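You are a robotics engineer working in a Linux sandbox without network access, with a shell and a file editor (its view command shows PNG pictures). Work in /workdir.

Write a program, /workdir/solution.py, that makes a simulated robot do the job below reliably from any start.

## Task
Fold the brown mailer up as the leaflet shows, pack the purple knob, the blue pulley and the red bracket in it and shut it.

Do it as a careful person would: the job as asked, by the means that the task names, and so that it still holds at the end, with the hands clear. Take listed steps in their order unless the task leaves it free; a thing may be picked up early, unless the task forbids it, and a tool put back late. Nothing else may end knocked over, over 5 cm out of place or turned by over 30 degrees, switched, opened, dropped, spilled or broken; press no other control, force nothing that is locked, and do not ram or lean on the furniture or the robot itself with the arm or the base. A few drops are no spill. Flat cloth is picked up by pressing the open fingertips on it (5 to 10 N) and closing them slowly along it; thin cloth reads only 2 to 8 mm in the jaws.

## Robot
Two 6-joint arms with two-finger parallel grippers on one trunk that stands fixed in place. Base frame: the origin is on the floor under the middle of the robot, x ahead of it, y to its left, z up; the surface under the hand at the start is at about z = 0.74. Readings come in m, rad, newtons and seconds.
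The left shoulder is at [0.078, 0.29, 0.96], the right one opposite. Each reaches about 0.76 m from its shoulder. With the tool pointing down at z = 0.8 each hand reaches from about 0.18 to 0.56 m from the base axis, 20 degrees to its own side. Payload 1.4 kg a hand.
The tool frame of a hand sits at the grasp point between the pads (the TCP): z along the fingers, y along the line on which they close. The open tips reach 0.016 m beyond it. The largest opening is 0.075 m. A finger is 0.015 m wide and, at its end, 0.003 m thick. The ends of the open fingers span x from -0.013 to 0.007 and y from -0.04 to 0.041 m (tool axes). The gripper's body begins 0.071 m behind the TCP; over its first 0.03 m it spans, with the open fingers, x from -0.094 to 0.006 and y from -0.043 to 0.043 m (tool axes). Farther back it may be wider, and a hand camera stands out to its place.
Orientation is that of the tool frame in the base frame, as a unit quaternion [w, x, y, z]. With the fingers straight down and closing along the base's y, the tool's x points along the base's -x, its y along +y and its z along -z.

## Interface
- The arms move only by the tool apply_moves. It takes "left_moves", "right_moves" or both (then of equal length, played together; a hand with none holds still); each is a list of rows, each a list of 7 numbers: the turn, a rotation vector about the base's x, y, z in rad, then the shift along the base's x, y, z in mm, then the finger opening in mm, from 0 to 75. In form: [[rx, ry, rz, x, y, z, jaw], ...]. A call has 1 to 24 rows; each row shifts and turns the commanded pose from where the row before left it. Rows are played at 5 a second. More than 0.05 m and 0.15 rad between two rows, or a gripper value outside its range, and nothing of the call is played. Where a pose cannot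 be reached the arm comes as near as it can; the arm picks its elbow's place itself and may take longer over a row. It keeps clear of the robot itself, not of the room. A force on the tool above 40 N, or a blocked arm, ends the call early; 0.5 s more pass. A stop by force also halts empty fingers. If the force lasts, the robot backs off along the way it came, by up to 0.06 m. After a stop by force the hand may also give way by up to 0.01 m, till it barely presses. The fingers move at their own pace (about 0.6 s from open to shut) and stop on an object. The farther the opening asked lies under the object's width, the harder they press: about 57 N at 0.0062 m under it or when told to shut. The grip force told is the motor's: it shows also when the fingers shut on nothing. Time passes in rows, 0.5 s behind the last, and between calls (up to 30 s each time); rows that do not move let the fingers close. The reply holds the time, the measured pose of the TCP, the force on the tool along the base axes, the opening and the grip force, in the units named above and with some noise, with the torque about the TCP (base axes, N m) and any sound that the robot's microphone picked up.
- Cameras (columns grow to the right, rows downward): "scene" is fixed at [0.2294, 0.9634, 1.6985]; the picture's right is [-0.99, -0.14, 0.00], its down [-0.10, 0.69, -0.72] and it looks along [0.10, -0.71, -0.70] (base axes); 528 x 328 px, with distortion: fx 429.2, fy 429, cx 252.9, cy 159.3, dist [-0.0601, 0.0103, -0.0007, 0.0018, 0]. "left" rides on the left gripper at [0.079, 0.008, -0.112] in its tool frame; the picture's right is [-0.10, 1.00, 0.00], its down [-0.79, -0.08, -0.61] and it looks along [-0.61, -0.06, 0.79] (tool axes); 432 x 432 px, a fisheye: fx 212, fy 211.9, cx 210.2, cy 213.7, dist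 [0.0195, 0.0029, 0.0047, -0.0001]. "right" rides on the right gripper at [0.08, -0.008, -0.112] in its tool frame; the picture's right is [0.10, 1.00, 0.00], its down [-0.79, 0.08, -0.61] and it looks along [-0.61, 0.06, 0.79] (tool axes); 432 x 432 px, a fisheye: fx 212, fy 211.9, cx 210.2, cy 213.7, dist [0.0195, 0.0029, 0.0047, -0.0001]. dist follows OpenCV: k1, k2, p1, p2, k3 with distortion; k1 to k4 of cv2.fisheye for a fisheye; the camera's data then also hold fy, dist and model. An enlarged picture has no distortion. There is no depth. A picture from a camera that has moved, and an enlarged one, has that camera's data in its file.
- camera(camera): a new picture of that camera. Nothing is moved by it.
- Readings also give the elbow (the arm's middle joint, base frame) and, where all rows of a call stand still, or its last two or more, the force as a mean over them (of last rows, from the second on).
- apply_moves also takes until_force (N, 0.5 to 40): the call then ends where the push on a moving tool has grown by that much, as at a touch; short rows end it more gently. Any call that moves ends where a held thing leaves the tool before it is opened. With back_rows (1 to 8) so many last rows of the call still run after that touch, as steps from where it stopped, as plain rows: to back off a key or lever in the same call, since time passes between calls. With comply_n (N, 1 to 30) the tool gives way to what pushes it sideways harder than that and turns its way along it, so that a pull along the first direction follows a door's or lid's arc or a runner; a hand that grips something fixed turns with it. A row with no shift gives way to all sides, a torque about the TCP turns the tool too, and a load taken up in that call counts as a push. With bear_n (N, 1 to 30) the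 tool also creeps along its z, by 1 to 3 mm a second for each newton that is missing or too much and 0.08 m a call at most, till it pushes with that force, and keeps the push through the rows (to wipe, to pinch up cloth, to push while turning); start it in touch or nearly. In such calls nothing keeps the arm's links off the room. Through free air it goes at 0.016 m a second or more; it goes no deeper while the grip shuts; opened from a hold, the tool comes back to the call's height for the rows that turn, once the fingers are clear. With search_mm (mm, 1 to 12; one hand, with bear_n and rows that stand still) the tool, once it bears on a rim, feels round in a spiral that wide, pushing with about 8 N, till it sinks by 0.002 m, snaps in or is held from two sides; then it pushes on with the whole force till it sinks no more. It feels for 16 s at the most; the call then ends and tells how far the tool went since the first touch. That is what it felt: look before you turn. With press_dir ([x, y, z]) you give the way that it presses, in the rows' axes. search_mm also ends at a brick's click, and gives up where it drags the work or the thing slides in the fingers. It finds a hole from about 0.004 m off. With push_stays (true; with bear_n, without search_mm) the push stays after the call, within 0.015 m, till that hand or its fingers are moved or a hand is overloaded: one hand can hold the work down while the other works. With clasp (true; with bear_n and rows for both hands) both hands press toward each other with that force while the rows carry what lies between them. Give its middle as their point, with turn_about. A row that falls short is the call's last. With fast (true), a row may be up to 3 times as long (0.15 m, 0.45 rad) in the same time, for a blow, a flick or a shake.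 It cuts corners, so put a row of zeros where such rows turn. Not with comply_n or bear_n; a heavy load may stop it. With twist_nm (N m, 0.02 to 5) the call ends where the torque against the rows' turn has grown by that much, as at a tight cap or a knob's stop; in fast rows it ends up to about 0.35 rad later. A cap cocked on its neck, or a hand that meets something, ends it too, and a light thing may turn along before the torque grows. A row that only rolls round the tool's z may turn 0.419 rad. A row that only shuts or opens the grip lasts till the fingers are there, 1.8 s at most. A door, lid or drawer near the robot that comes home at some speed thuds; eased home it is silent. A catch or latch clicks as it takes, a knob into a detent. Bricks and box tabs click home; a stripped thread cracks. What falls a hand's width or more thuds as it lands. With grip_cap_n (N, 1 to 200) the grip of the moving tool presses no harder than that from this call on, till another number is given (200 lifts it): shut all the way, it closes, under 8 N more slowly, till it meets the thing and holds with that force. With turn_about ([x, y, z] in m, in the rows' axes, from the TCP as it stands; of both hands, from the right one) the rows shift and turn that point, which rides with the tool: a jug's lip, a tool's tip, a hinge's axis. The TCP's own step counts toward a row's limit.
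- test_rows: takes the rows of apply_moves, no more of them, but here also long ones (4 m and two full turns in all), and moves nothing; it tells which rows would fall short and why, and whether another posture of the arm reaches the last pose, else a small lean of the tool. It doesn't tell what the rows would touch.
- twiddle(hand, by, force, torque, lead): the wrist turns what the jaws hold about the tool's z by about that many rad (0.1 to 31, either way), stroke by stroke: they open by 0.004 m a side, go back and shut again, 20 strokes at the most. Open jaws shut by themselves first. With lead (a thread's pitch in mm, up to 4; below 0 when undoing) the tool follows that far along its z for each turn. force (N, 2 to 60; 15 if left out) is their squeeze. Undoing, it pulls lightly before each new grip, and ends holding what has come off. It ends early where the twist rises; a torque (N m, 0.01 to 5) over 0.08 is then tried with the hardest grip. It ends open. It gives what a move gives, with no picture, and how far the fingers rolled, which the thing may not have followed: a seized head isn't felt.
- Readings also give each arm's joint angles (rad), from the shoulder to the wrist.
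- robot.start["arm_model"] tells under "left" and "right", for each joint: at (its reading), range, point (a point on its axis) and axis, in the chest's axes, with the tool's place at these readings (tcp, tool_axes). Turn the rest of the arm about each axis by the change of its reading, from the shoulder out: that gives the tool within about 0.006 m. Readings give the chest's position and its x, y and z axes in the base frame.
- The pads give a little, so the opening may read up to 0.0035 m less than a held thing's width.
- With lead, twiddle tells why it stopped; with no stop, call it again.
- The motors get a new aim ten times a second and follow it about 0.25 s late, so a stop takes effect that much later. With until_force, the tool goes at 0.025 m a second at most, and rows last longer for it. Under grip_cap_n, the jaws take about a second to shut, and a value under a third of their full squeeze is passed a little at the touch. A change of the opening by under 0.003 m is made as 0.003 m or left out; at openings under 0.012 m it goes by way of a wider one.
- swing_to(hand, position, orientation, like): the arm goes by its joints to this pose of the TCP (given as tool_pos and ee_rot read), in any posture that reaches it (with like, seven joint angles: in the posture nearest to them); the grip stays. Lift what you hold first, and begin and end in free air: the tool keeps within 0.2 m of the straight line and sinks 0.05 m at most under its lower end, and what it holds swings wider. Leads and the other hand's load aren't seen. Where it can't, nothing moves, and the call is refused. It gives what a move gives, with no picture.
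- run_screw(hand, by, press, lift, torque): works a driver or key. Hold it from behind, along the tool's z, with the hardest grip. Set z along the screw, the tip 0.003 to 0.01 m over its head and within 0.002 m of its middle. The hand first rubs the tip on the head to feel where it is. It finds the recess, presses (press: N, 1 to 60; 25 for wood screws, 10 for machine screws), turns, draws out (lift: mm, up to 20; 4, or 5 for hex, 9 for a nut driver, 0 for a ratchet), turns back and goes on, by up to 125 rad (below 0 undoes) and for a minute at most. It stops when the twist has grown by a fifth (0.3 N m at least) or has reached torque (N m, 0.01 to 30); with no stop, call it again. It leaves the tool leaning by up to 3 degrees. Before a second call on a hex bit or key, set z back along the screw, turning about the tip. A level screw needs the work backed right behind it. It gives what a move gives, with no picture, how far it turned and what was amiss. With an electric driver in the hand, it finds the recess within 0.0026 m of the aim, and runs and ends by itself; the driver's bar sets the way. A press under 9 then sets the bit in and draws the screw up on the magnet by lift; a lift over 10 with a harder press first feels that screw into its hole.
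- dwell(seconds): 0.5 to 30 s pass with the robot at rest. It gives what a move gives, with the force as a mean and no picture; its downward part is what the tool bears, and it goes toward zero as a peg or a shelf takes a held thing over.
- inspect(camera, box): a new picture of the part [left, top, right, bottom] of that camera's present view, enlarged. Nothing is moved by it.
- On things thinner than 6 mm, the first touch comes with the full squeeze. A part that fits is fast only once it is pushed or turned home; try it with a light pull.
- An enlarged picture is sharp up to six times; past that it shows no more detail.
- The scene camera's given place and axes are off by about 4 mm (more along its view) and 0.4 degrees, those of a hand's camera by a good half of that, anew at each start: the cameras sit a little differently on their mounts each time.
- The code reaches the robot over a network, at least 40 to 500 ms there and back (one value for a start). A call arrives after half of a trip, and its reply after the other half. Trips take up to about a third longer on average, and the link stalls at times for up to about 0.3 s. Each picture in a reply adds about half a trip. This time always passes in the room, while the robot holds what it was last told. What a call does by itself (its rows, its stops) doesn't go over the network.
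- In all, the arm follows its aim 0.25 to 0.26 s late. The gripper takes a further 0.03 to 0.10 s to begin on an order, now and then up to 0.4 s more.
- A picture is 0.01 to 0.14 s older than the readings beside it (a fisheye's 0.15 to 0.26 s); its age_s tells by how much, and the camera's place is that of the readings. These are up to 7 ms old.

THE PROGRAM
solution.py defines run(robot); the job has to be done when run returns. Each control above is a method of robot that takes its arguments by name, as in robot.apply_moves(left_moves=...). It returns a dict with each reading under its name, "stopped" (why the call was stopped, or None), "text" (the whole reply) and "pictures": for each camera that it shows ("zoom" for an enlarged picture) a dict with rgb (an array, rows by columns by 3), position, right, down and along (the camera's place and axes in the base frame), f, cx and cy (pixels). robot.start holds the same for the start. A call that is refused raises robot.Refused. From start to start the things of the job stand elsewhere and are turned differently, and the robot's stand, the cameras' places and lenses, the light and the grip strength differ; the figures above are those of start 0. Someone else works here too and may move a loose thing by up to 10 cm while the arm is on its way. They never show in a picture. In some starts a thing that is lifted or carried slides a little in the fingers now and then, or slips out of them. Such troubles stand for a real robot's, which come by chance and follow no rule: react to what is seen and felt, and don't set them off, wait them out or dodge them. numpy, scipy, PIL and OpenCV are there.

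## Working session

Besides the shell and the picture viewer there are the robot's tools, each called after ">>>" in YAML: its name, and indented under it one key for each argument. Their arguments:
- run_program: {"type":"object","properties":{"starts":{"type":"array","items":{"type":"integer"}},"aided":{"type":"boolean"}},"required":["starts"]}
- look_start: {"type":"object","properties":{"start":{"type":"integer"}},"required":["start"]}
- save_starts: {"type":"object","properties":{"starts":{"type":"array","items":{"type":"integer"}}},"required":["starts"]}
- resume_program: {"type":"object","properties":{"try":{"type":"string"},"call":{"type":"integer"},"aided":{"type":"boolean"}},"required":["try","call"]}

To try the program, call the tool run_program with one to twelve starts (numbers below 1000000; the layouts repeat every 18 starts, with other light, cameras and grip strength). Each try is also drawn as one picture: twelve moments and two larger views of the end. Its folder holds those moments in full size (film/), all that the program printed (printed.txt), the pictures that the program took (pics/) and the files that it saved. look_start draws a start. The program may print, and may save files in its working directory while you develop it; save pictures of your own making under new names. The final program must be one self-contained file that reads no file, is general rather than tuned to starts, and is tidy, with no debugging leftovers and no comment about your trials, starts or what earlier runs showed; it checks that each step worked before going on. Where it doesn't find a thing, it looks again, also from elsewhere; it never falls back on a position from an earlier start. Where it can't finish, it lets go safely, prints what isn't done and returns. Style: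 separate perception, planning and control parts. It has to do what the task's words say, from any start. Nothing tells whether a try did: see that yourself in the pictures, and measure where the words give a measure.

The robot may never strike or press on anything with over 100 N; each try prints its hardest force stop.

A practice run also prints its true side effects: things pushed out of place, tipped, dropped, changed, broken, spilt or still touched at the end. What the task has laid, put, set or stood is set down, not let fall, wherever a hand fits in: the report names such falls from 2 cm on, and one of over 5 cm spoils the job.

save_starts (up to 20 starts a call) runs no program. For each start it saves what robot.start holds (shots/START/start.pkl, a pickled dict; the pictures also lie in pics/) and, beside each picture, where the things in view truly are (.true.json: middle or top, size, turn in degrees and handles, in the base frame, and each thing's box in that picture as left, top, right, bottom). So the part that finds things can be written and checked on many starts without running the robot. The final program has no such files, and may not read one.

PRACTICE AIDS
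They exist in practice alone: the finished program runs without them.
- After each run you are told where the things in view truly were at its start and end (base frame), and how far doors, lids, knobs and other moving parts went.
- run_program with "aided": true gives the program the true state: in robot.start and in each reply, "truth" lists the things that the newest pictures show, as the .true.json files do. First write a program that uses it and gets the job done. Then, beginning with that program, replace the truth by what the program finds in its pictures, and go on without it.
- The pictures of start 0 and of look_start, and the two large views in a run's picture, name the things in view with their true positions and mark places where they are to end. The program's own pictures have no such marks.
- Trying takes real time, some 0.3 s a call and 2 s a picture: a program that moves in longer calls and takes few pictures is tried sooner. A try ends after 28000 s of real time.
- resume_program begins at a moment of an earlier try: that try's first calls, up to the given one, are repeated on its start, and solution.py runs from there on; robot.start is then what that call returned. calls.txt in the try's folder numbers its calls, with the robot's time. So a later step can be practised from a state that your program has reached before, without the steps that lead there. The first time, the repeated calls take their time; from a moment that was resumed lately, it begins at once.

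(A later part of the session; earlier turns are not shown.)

```bash
cd /workdir; cat dev/mv.py dev/st5.py
```

```text
from geo import *
from pnp import *
from body import *
from ctl import Arm, lerp, nsteps, DOWN, HANDS, SIDE, TIP, poly_dist
from scipy.spatial import cKDTree
import pickle,time,os
from collections import namedtuple
OTHER={'left':'right','right':'left'}
STIFF=np.array([80,80,80,10,10,10.])
Aim=namedtuple('Aim','T jaw push step')
def attitude(yaw,lean=(0,0)):
    return rotv(np.radians([-lean[1],lean[0],0]))@rz(yaw)@DOWN
def low_corner(R,jaw):
    return min((R@[x,y,TIP])[2] for x in(-7,4) for y in(-jaw/2-2.5,jaw/2+2.5))
def aim(B,s,p,yaw=0,lean=(0,0),jaw=0,finger=0,push=(0,0,0),step=30):
    """p: fingertip in the box frame as the left hand sees it (s=-1 mirrors); z is that of the tip's lowest corner"""
    m=np.array([1,s,1]); R=attitude(s*yaw,(lean[0],s*lean[1])); f=s*finger
    at=np.array([-1.5,f*jaw/2,TIP]); ys=(at[1],at[1]+2.5*f) if f else (-jaw/2-2.5,jaw/2+2.5)
    t=np.array(p,float)*m-R@at; t[2]=p[2]-min((R@[x,y,TIP])[2] for x in(-7,4) for y in ys)
    return Aim(B@pose(R,t),jaw,B[:3,:3]@(np.array(push,float)*m),step)
class Mv:
    def __init__(s,robot):
        s.robot=robot; s.start=s.r=robot.start; s.arm={h:Arm(robot.start,h) for h in HANDS}; s.calls=0; s.truth={}; s.seen(robot.start); s.npic=0; s.pic=robot.start['pictures']['left']; s.fix()
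    def fix(s):
        for a in s.arm.values():
            if not hasattr(a,'push'): a.push=np.zeros(3)
        if not hasattr(s,'ang'): s.ang={}
        if not hasattr(s,'fresh'): s.fresh=[]
    def __getstate__(s):
        d={k:v for k,v in s.__dict__.items() if k not in('robot','start','trace','f')}; d['r']={k:v for k,v in s.r.items() if k!='pictures'}; return d
    def auto(s):
        if s.robot: os.makedirs('ck',exist_ok=True); pickle.dump(s,open(f'ck/{s.calls}.pkl','wb'))
    @staticmethod
    def load(robot,run,call=None):
        import glob
        d=glob.glob(f'/workdir/runs/{run:03d}_*')[0]
        o=pickle.load(open(f'{d}/ck/{call}.pkl' if call else f'{d}/ck_cal.pkl','rb')); s=Mv.__new__(Mv); s.__dict__.update(o.__dict__); s.robot=robot or None; s.fix(); return s
    def log(s,*a):
        if s.robot:
            with open('log.txt','a') as f: print(f"[{s.calls} t{s.r.get('t',0):.0f}]",*a,file=f)
    def seen(s,r):
        if 'truth' in r: s.fresh=[]
        for t in r.get('truth',[]): s.truth[t['name']]=t; s.fresh.append(t['name'])
    def angles(s):
        A={k:round(s.truth['brown mailer '+v]['now']) for k,v in TRUE.items() if 'brown mailer '+v in s.fresh}
        if 'brown mailer' in s.fresh:
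            I=inv(truth_box([s.truth['brown mailer']]))
            for k,kids,sg in (('back',('lid','bearL','bearR'),1),('front',('fearL','fearR'),-1)):
                for c in kids:
                    if k not in A and c in A: p=app(I,1000*np.array(s.truth['brown mailer '+TRUE[c]]['pivot'])); A[k]=round(np.degrees(np.arctan2(p[2]-1.4,sg*p[0]-61.5)))
        return A
    def call(s,name,**kw):
        if s.robot is None:
            s.calls+=1
            for a in s.arm.values(): a.q=a.qg.copy()
            return dict(s.r,pictures={c:s.pic for c in ('left','right','scene','zoom')},stopped=None)
        r=getattr(s.robot,name)(**kw); s.calls+=1; s.seen(r)
        if 't' in r:
            s.r=r
            for h,a in s.arm.items(): a.q=a.kin.ik(tool_read(r,h),np.array(r[h+'_joint angles'])[a.kin.idx])[0]
            extra={k:v for k,v in r.items() if k not in('stopped','text','t','truth','pictures','chest position','chest axes') and not k.startswith(('left_','right_')) and 'joints allow' not in k and 'so far' not in k}
            if r['stopped'] or extra: s.log('!!',r['stopped'] or '',extra)
            if r['stopped'] and 'now the measured' in r['stopped']:
                for h,a in s.arm.items():
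                    if True: a.cmd=tool_read(r,h); a.qg=a.q.copy(); a.goal=a.true(); a.push=np.zeros(3)
        s.auto()
        return r
    def rows(s,h,aims):
        a=s.arm[h]; A=Aim(a.goal,a.jaw,a.push,0); out=[]
        for b in aims:
            n=max(nsteps(A.T,b.T,b.step,0.11),int(np.ceil(np.linalg.norm(b.push-A.push)/6)),int(np.ceil(abs(b.jaw-A.jaw)/25)))
            for t in np.arange(1,n+1)/n: out.append((lerp(A.T,b.T,t),A.jaw+(b.jaw-A.jaw)*t,A.push+(b.push-A.push)*t))
            A=b
        return out
    def move(s,aims,tag='',wait=0,ang={},**opt):
        paths={h:s.rows(h,v) for h,v in aims.items()}
        n=max(len(p) for p in paths.values())+wait; rows={}; Q={}
        for h,p in paths.items():
            a=s.arm[h]; p=p+[p[-1]]*(n-len(p)); rows[h]=[]; ref=a.qg.copy(); q=a.qg; worst=(1,None); Q[h]=[]
            for T,jaw,push in p:
                q,e=a.solve(T,q); Q[h].append((q,jaw))
                if e[0]>3: raise RuntimeError(f'IK short {h} {e} {np.degrees(q)} {T[:3,3]}')
                if e[1]>worst[0]: worst=(round(e[1]),np.round(np.degrees(q)))
                d=q-ref; mv=np.abs(d)>np.radians(0.12); a.dir=np.where(mv,np.sign(d),a.dir*0.8); ref=np.where(mv,q,ref)
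                F,pt,ax=a.kin.chain(q); bias=np.cross(ax,app(F,[0,0,TIP])-pt)@push/1000/STIFF
                C=a.kin.fk(np.clip(q+a.lag*a.dir+bias,*a.kin.rng.T))
                turn=vec(C[:3,:3]@a.cmd[:3,:3].T); sh=C[:3,3]-a.cmd[:3,3]
                k=min(1,0.148/max(np.linalg.norm(turn),1e-9),49.5/max(np.linalg.norm(sh),1e-9)); turn*=k; sh*=k
                a.cmd=pose(rotv(turn)@a.cmd[:3,:3],a.cmd[:3,3]+sh)
                rows[h].append([*map(float,turn),*map(float,sh),float(jaw)])
            a.goal,a.jaw,a.push=p[-1]; a.qg=q
            if worst[0]>1: s.log('IK lean',h,worst) if s.robot else print('   IK lean',h,worst)
        if s.robot is None: s.clear(tag,Q,n,ang)
        s.ang={**s.ang,**ang}
        for k in range(0,n,24):
            if s.robot and any(np.any(a.push) for a in s.arm.values()):
                t=s.call('test_rows',**{h+'_moves':v[k:k+24] for h,v in rows.items()})['text']
                if 'fall short' in t: s.log('TEST',tag,t); raise RuntimeError(t)
            r=s.call('apply_moves',**{h+'_moves':v[k:k+24] for h,v in rows.items()},**opt)
            if 'out of reach' in r['text']: raise RuntimeError('out of reach')
            if r['stopped']: break
        if tag and s.robot: s.status(tag,*aims)
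        return r
    def cloud(s,h,q,jaw):
        a=s.arm[h]; H=hand_points(jaw); A=app(a.base,arm_points(a.kin,q+a.off(q)))
        return np.concatenate([app(a.true(q),H),A]),np.r_[H[:,2],np.full(len(A),-300)]
    def clear(s,tag,Q,n,ang):
        from fast import Hand,report,brief
        m={}; old=dict(s.ang)
        for i in sorted(set(range(0,n,2))|{n-1}):
            A={**old,**{k:old.get(k,0)+(v-old.get(k,0))*(i+1)/n for k,v in ang.items()}}
            HS=[Hand(h,s.arm[h].true(q),jaw) for h in HANDS for q,jaw in [Q[h][i] if h in Q else (s.arm[h].qg,s.arm[h].jaw)]]
            B=s.B@pose(None,[0,0,A.get('lift',0)])@about([61.5,0,THICK/2],[0,1,0],np.radians(A.get('tilt',0)))@about([-61.5,0,THICK/2],[0,-1,0],np.radians(A.get('pitch',0))); A['front']=A.get('front',0)
            rep=report(B,A,HS,touch=getattr(s,'touch',()))
            for h in Q:
                P=Hand(h,s.arm[h].kin.fk(Q[h][i][0]),Q[h][i][1]).points(); rep[h[0]+'.platR']=np.hypot(np.maximum(P[:,0]-160,0),np.maximum(P[:,2]-850,0)).min()-10
            for k,v in rep.items():
                if v<m.get(k,(1e9,))[0] and not(k[1]=='.' and {'l':'left','r':'right'}[k[0]] not in Q and '/' not in k): m[k]=(v,i)
        if tag in os.environ.get('V','').split(',') and tag:
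            s.ang=A; s.render(tag,{H.h:H.points() for H in HS})
        best={}
        for k,(v,i) in sorted(m.items(),key=lambda t:t[1][0]):
            g=k[:2]+k.split('/')[-1] if '/' in k else k[:2] if k[:2]=='hh' else k
            if v<(16 if k[:2]=='hh' else 6 if 'joint' in k else 10): best.setdefault(g,f'{k}:{v:.0f}@{i}')
        if best or os.environ.get('Q'): print(f'{tag or "-"} n{n}',*best.values(),*[np.round(np.degrees(Q[h][-1][0])).astype(int).tolist() for h in Q if os.environ.get('Q')])
    def dwell(s,t,tag=''):
        s.call('dwell',seconds=t)
        if tag and s.robot: s.status(tag)
    def err(s,h):
        a=s.arm[h]; return app(a.true(),[0,0,TIP])-app(a.goal,[0,0,TIP])
    def level(s,h,z=0):
        """the lowest fingertip corner rests at height z over the table"""
        if s.robot is None: return
        a=s.arm[h]; T=a.true(); d=T[2,3]+low_corner(T[:3,:3],a.jaw)-TABLE-z
        a.x=a.x.copy(); a.x[8]-=d; a.apply(a.x); a.goal=a.true(a.qg); s.log('level',h,round(d,1)); s.auto()
    def status(s,tag,*hs):
        f=lambda v:','.join(f'{x:.0f}' for x in v); R=s.B[:3,:3].T
        o=' '.join(f"{h[0]}:e({f(R@s.err(h))}) F({f(R@s.r[h+'_wrist_force'])})"+(f" r({f(R@np.degrees(vec(s.arm[h].true()[:3,:3]@s.arm[h].goal[:3,:3].T)))})" if np.degrees(np.linalg.norm(vec(s.arm[h].true()[:3,:3]@s.arm[h].goal[:3,:3].T)))>2 else '')+(f" w{1000*s.r[h+'_grip_width']:.1f}" if abs(1000*s.r[h+'_grip_width']-s.arm[h].jaw)>1.5 else '') for h in hs)
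        t=s.truth['brown mailer']; b=inv(s.B)@truth_box([t]); A=s.angles(); old=s.__dict__.setdefault('shown',{})
        ch={k:v for k,v in A.items() if abs(v-old.get(k,0))>1}; old.update(ch)
        s.log(tag,o,' '.join(f'{k}={v}' for k,v in ch.items()),f"box({f(b[:2,3])},{np.degrees(vec(b[:3,:3])[2]):.0f})",f"tilt{t['tilt']}" if t['tilt'] else '')
    def locate(s):
        if s.robot: s.B=truth_box([s.truth['brown mailer']]); s.auto()
    def look(s,h): return Cam(s.call('camera',camera=h)['pictures'][h])
    def snap(s,name,at=(0,0,30),half=55):
        if s.robot is None: return
        x,y=s.scene.proj(app(s.B,at)); x=np.clip(x,half*1.5,528-half*1.5); y=np.clip(y,half,328-half)
        p=s.call('inspect',camera='scene',box=[int(x-half*1.5),int(y-half),int(x+half*1.5),int(y+half)])['pictures']['zoom']
        s.npic+=1; im=p['rgb'][:,:,::-1].copy(); cv2.putText(im,f'{s.calls} {name}',(4,16),0,0.55,(0,255,255),1,cv2.LINE_AA); cv2.imwrite(f's_{s.npic:03d}_{name}.png',im)
    def peek(s,name,h,at=None,half=45):
        """enlarged hand picture round a box-frame point (default: that hand's tip)"""
        if s.robot is None: return
        a=s.arm[h]; P=app(a.true(),[0,0,TIP]) if at is None else app(s.B,at); cam=Cam(s.pic)
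        x,y=np.clip(cam.proj(P,a.true()@a.mount),[half*1.5,half],[432-half*1.5,432-half])
        p=s.call('inspect',camera=h,box=[int(x-half*1.5),int(y-half),int(x+half*1.5),int(y+half)])['pictures']['zoom']
        s.npic+=1; im=p['rgb'][:,:,::-1].copy(); im=(255*(im/255)**0.7).astype(np.uint8); cv2.putText(im,f'{s.calls} {name}',(4,16),0,0.55,(0,255,255),1,cv2.LINE_AA); cv2.imwrite(f's_{s.npic:03d}_{name}.png',im)
    def shot(s,name,h):
        if s.robot is None: return
        p=s.call('camera',camera=h)['pictures'][h]; s.npic+=1; im=(255*(p['rgb'][::-1,::-1,::-1]/255)**0.8).astype(np.uint8).copy()
        cv2.putText(im,f'{s.calls} {name} {h}',(4,16),0,0.55,(0,255,255),1,cv2.LINE_AA); cv2.imwrite(f's_{s.npic:03d}_{name}.png',im)
        a=s.arm[h]; pickle.dump(dict(pic=p,cam=a.true()@a.mount,B=s.B,truth=dict(s.truth),fresh=s.fresh,hands={k:(b.true(),b.jaw) for k,b in s.arm.items()},h=h),open(f'v_{s.npic:03d}_{name}.pkl','wb'))
    def render(s,tag,cl,views=((180,5),(270,5),(180,89)),size=400):
        PT=panel_poses({**s.ang,**getattr(s,'show',{})}); ims=[]
        for az,el in views:
            V=np.array([[0,1,0],[0,0,-1],[-1,0,0]])@ry(el)@rz(-az); im=np.full((size,size,3),255,np.uint8); sc=size/640
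            pr=lambda P:(P-[0,0,130 if el<45 else 0])@V.T*sc+[size/2,size/2,0]
            Qs=[pr(app(PT[k],np.c_[v[3],np.full(len(v[3]),THICK/2)])) for k,v in PANELS.items()]
            for Q in Qs: cv2.fillPoly(im,[np.int32(Q[:,:2])],(170,205,230))
            for Q in Qs: cv2.polylines(im,[np.int32(Q[:,:2])],True,(30,60,110),1)
            for h,P in cl.items():
                for p in pr(app(inv(s.B),P)): cv2.circle(im,(int(p[0]),int(p[1])),0,(0,0,200) if h=='left' else (200,0,0),1)
            cv2.putText(im,tag,(4,16),0,0.5,(0,0,0),1); ims.append(im)
        s.pics=getattr(s,'pics',[])+[np.hstack(ims)]; cv2.imwrite('/workdir/view/a.png',np.vstack(s.pics))
from st4 import *
def full(C,tag,n='L'):
    if C.robot: B,a,e=true_state(C); C.log('  >',tag,' '.join(f'{k}={a[k]:.1f}' for k in('front','back','lid')+tuple(k+n for k in('bear','fear','outer','top','inner'))),[l for l in C.r['text'].split('\n') if any(w in l.lower() for w in('click','sound','hear','thud'))])
def curler(C,h,u=-22,fore=(-10,-19)):
    def k(a,t=0,i=0,lv=50,d=42,J=0,F=0,gap=None,step=12):
        ang=dict(outerL=a,topL=t,innerL=i); R=attitude(0,(np.interp(a+t,[60,135],fore),lv)); PT=panel_poses(ang)
        for _ in range(1 if gap is None else 4):
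            T=against('innerL',ang,(u,163+d),R,J,-1)
            if gap is not None:
                P=app(T,(EDGES+[0,J/2,0])); P=P[P[:,2]<max(60,P[:,2].min()+1)]; J=float(np.clip(J+(99.7+gap-P[:,1].min())/cosd(lv),0,74))
        return A_(C,h,T,J,F*PT['innerL'][:3,2],step)
    return k
def nudge2(C,h,lid=6,wait=3):
    C.touch=tuple(side_ang(C,h,wing=0)); R=attitude(0,(0,50)); p=at(C,h,lean=(0,50)); b=C.ang['back']; l0=C.ang.get('lid',0)
    k=lambda a,l,F=0:A_(C,h,against('wingL',dict(back=a,lid=l),(185,112),R),0,(-F,0,0))
    s=k(min(b,80)-10,l0); out=lambda A,d:A._replace(T=pose(None,vecm(h,C.B,d))@A.T,step=30,push=np.zeros(3))
    C.move({h:[p((10,200,100)),out(s,(0,55,0)),s]},'n0')
    C.move({h:[k(82,l0,1),k(90,l0,1.5)]+[k(93,l,1.5) for l in np.linspace(l0,lid,4)]},'nudge',ang=dict(back=92,lid=lid),wait=wait); full(C,'n')
    C.move({h:[k(90,lid*.6),k(82,lid*.4),out(k(82,lid*.4),(0,60,0))]},'noff',ang=dict(back=85,lid=lid*.4)); full(C,'n')
def roll(C,h,f,u=-22):
    o=OTHER[h]; S=lambda **k:side_ang(C,h,**k); C.touch=tuple(S(inner=0,outer=0,top=0,fear=0,bear=0)); p=at(C,h,lean=(-10,50)); down=(0,0,-12); k=curler(C,h,u)
    def go(aims,tag,**kw): C.move(aims,tag,**kw); full(C,tag)
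    go({h:[p((u-10,250,90)),p((u-10,245,30)),p((u-10,235,5)),p((u-10,205,5),step=10)],o:[f(92,push=down)]},'under')
    go({h:[k(25)]+[k(a,lv=np.interp(a,[30,60,90],[50,45,30]),F=1) for a in(40,52,64,77,90)]},'up',ang=S(outer=90))
    go({h:[k(90,20,lv=28,F=2.5),k(90,45,lv=25,J=25,F=3),k(90,68,lv=23,J=50,F=3,gap=20)]},'t68',ang=S(top=68))
    go({h:[k(90,90,lv=20,J=60,F=3,gap=10)]},'t90',ang=S(top=90))
    go({h:[k(90,90,15,lv=15,J=60,F=3,gap=3,step=6),k(90,90,32,lv=9,J=50,F=3,gap=0,step=6)]},'i32',ang=S(inner=32))
    go({h:[k(90,90,47,lv=3,J=40,F=2,gap=0,step=5),k(90,90,62,lv=0,J=30,F=1,gap=0,step=5)]},'i62',ang=S(inner=62))
    E=k(90,90,90,lv=0,J=10,gap=0,step=5)
    go({h:[k(90,90,76,lv=0,J=20,gap=0,step=5)]},'i76',ang=S(inner=76),wait=2)
    go({h:[E._replace(jaw=12)]},'j12',ang=S(inner=90),wait=3)
    go({h:[E._replace(jaw=0)]},'shut',wait=4)
    go({h:[E._replace(jaw=30)]},'open',wait=4)
def cap(C,h,n,jaw=0,wait=6):
    a=C.arm[h]; C.move({h:[Aim(a.goal,jaw,a.push,10)]},f'cap{n}',wait=wait,grip_cap_n=n)
def let_go(C,h,jaw=30,back=60):
    a=C.arm[h]; T=Aim(a.goal,a.jaw,np.zeros(3),20); O=T._replace(jaw=jaw)
    return [T,O,O,O._replace(T=O.T@pose(None,[0,0,-back]))]
def push_back(C,h,F=6):
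    C.touch=tuple(side_ang(C,h,wing=0,bear=0,back=0))+C.touch; R=attitude(0,(0,55)); p=at(C,h,lean=(0,50))
    k=lambda a,F=0,gap=0,step=10:A_(C,h,against('back',dict(back=a),(61.5+30,72),R,gap=gap),0,(-F,0,0),step)
    out=lambda A,d:A._replace(T=pose(None,vecm(h,C.B,d))@A.T,step=30,push=np.zeros(3)); s=k(78,gap=14,step=20)
    C.move({h:[p((-20,190,100)),out(s,(-20,115,20)),out(s,(0,105,0)),s]},'pb0')
    C.move({h:[k(82,1),k(88,3),k(92,F)]},'push',ang=dict(back=92),wait=3); full(C,'push')
    return [k(90),s,out(s,(0,105,0))]
def clamp_ears(C,h,f,J=1.9,fork=True):
    o=OTHER[h]; S=lambda **k:side_ang(C,h,**k); C.touch=tuple(S(fear=0,bear=0,front=0)); p=at(C,h,lean=(-28,0)); n=S(x=0).popitem()[0][1]
    if fork: C.move({h:[p((-10,150,100),jaw=40),p((-12,96,75),jaw=40),p((4,96,16),jaw=40,step=14)],o:[f(92,push=(0,0,-8))]},'fork'); C.shot('fork',o)
    C.move({h:[p((4,95,16),jaw=15),p((4,95,16),jaw=J)]},'light',wait=4); full(C,'light',n); C.log(C.r[h+'_grip_force'],C.r[h+'_grip_width'])
    C.move({h:[p((-1,95,4),step=4,jaw=J),p((-1,95,4),push=(-2,0,-8),jaw=J)]},'drag',wait=2,ang=dict(back=92)); full(C,'drag',n); C.log(C.r[h+'_grip_force'],C.r[h+'_grip_width'])
    C.move({h:[p((-1,95,4),push=(0,0,-8))]},'hard',wait=4); full(C,'hard',n); C.log(C.r[h+'_grip_force'],C.r[h+'_grip_width'])
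    C.move({o:let_go(C,o)},'let go'); full(C,'let go',n)
class Rigid:
    """a hand that holds the box rigidly"""
    def __init__(s,C,h):
        s.C,s.h=C,h; s.G=inv(C.B)@(C.arm[h].true() if C.robot else C.arm[h].goal)
    def __call__(s,roll=0,F=0,B=None,step=14):
        k=SIDE[s.h]; T=about([0,k*98.3,1.4],[-k,0,0],np.radians(roll))
        return Aim((s.C.B if B is None else B)@T@s.G,0,np.array([0,0,-float(F)]),step)
def side(C,h,H,u=-22):
    o=OTHER[h]; S=lambda **k:side_ang(C,h,**k); C.touch=tuple(S(inner=0,outer=0,top=0,fear=0,bear=0))+C.keep; p=at(C,h,lean=(-10,50)); k=curler(C,h,u,(-12,-24)); n=S(x=0).popitem()[0][1]
    def go(aims,tag,**kw): C.move(aims,tag,**kw); full(C,tag,n)
    go({h:[p((u-10,215,90)),p((u-10,250,45)),p((u-10,240,5))],o:[H(0,2),H(4),H(8)]},'tilt')
    go({h:[p((u-10,205,5),step=10)]},'under')
    go({h:[k(14),k(18),k(22),k(26),k(30)],o:[H(5),H(2),H(0),H(0,10)]},'down',ang=S(outer=28))
    go({h:[k(a,lv=np.interp(a,[30,60,90],[50,45,30]),F=1) for a in(40,52,64,77,90)]},'up',ang=S(outer=90))
    go({h:[k(90,20,lv=28,F=2.5),k(90,45,lv=25,J=25,F=3),k(90,68,lv=23,J=50,F=3,gap=20),k(90,90,lv=20,J=60,F=3,gap=10)]},'t90',ang=S(top=90))
    go({h:[k(90,90,15,lv=15,J=60,F=3,gap=3,step=6),k(90,90,32,lv=9,J=50,F=3,gap=0,step=6)]},'i32',ang=S(inner=32))
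    go({h:[k(90,90,47,lv=3,J=40,F=2,gap=0,step=5),k(90,90,62,lv=0,J=30,F=1,gap=0,step=5)]},'i62',ang=S(inner=62))
    E=k(90,90,90,lv=0,J=10,gap=0,step=5)
    go({h:[k(90,90,76,lv=0,J=20,gap=0,step=5)]},'i76',ang=S(inner=76),wait=2)
    go({h:[E._replace(jaw=0)]},'shut',ang=S(inner=90),wait=4)
    go({h:[E._replace(jaw=30)]},'open',wait=4)
def ears2(C,h,top=152):
    W=dict(front=C.ang['front'],back=C.ang['back']); S=lambda **k:side_ang(C,h,**k); p=at(C,h)
    def e(name,a,F=1.5,step=14):
        keys=[(-15,0,-2,16),(55,0,-17,18),(152,0,-22,21)] if name=='fear' else [(-15,68,-3,44),(152,68,-33,43)]
        y,lu,lv=table(keys,a); ang=dict(W,**{name+'L':a}); T=against(name+'L',ang,(-61.5-30 if name=='fear' else 61.5+30,95+42),attitude(y,(lu,lv)))
        return A_(C,h,T,0,F*panel_poses(ang)[name+'L'][:3,2],step)
    up=lambda A,d,step=30:A._replace(T=pose(None,vecm(h,C.B,d))@A.T,push=np.zeros(3),step=step)
    C.touch=tuple(S(fear=0))+C.keep; s=e('fear',-18,0)
    C.move({h:[up(s,(0,10,55)),s]},'f0')
    C.move({h:[e('fear',a) for a in(0,20,40,60,80,100,118,135,top)]},'fover',ang=S(fear=top),wait=8)
    s=e('fear',95,0); C.move({h:[e('fear',125,0),s,up(s,(0,20,45))]},'foff',ang=S(fear=85))
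    C.touch=tuple(S(bear=0))+C.keep; s=e('bear',-20,0)
    C.move({h:[up(s,(-60,45,25)),up(s,(0,40,5)),s]},'b0')
    C.move({h:[e('bear',a) for a in(0,20,40,60,80,100,118,135,top)]},'bover',ang=S(bear=top),wait=8)
    s=e('bear',95,0); C.move({h:[e('bear',125,0),s,up(s,(-5,50,25))]},'boff',ang=S(bear=85))
def grab_wall(C,h):
    p=at(C,h,lean=(-28,0)); C.keep=tuple(side_ang(C,h,outer=0,inner=0,top=0,fear=0,bear=0)); C.touch=C.keep
    C.move({h:[p((-25,95,85),jaw=40),p((-5,95,24),jaw=40,step=14)]},'fork'); C.move({h:[p((-5,95,24),jaw=15),p((-5,95,24))]},'grab',wait=3); sync(C)
    return Rigid(C,h)
def press_top(C,h):
    n='L' if h=='left' else 'R'; G=C.arm[h].goal; p=at(C,h,yaw=-70,lean=(-18,0))
    C.move({h:[Aim(G@pose(None,[0,0,-60]),30,np.zeros(3),20),p((-10,93,80))]},'pre'); full(C,'pre',n)
    C.move({h:[p((-5,93,62),step=6),p((-5,93,61),push=(0,0,-19))]},'press',wait=5); full(C,'press',n)
    C.move({h:[p((-5,93,62)),p((-10,93,85))]},'off'); full(C,'off',n)
```

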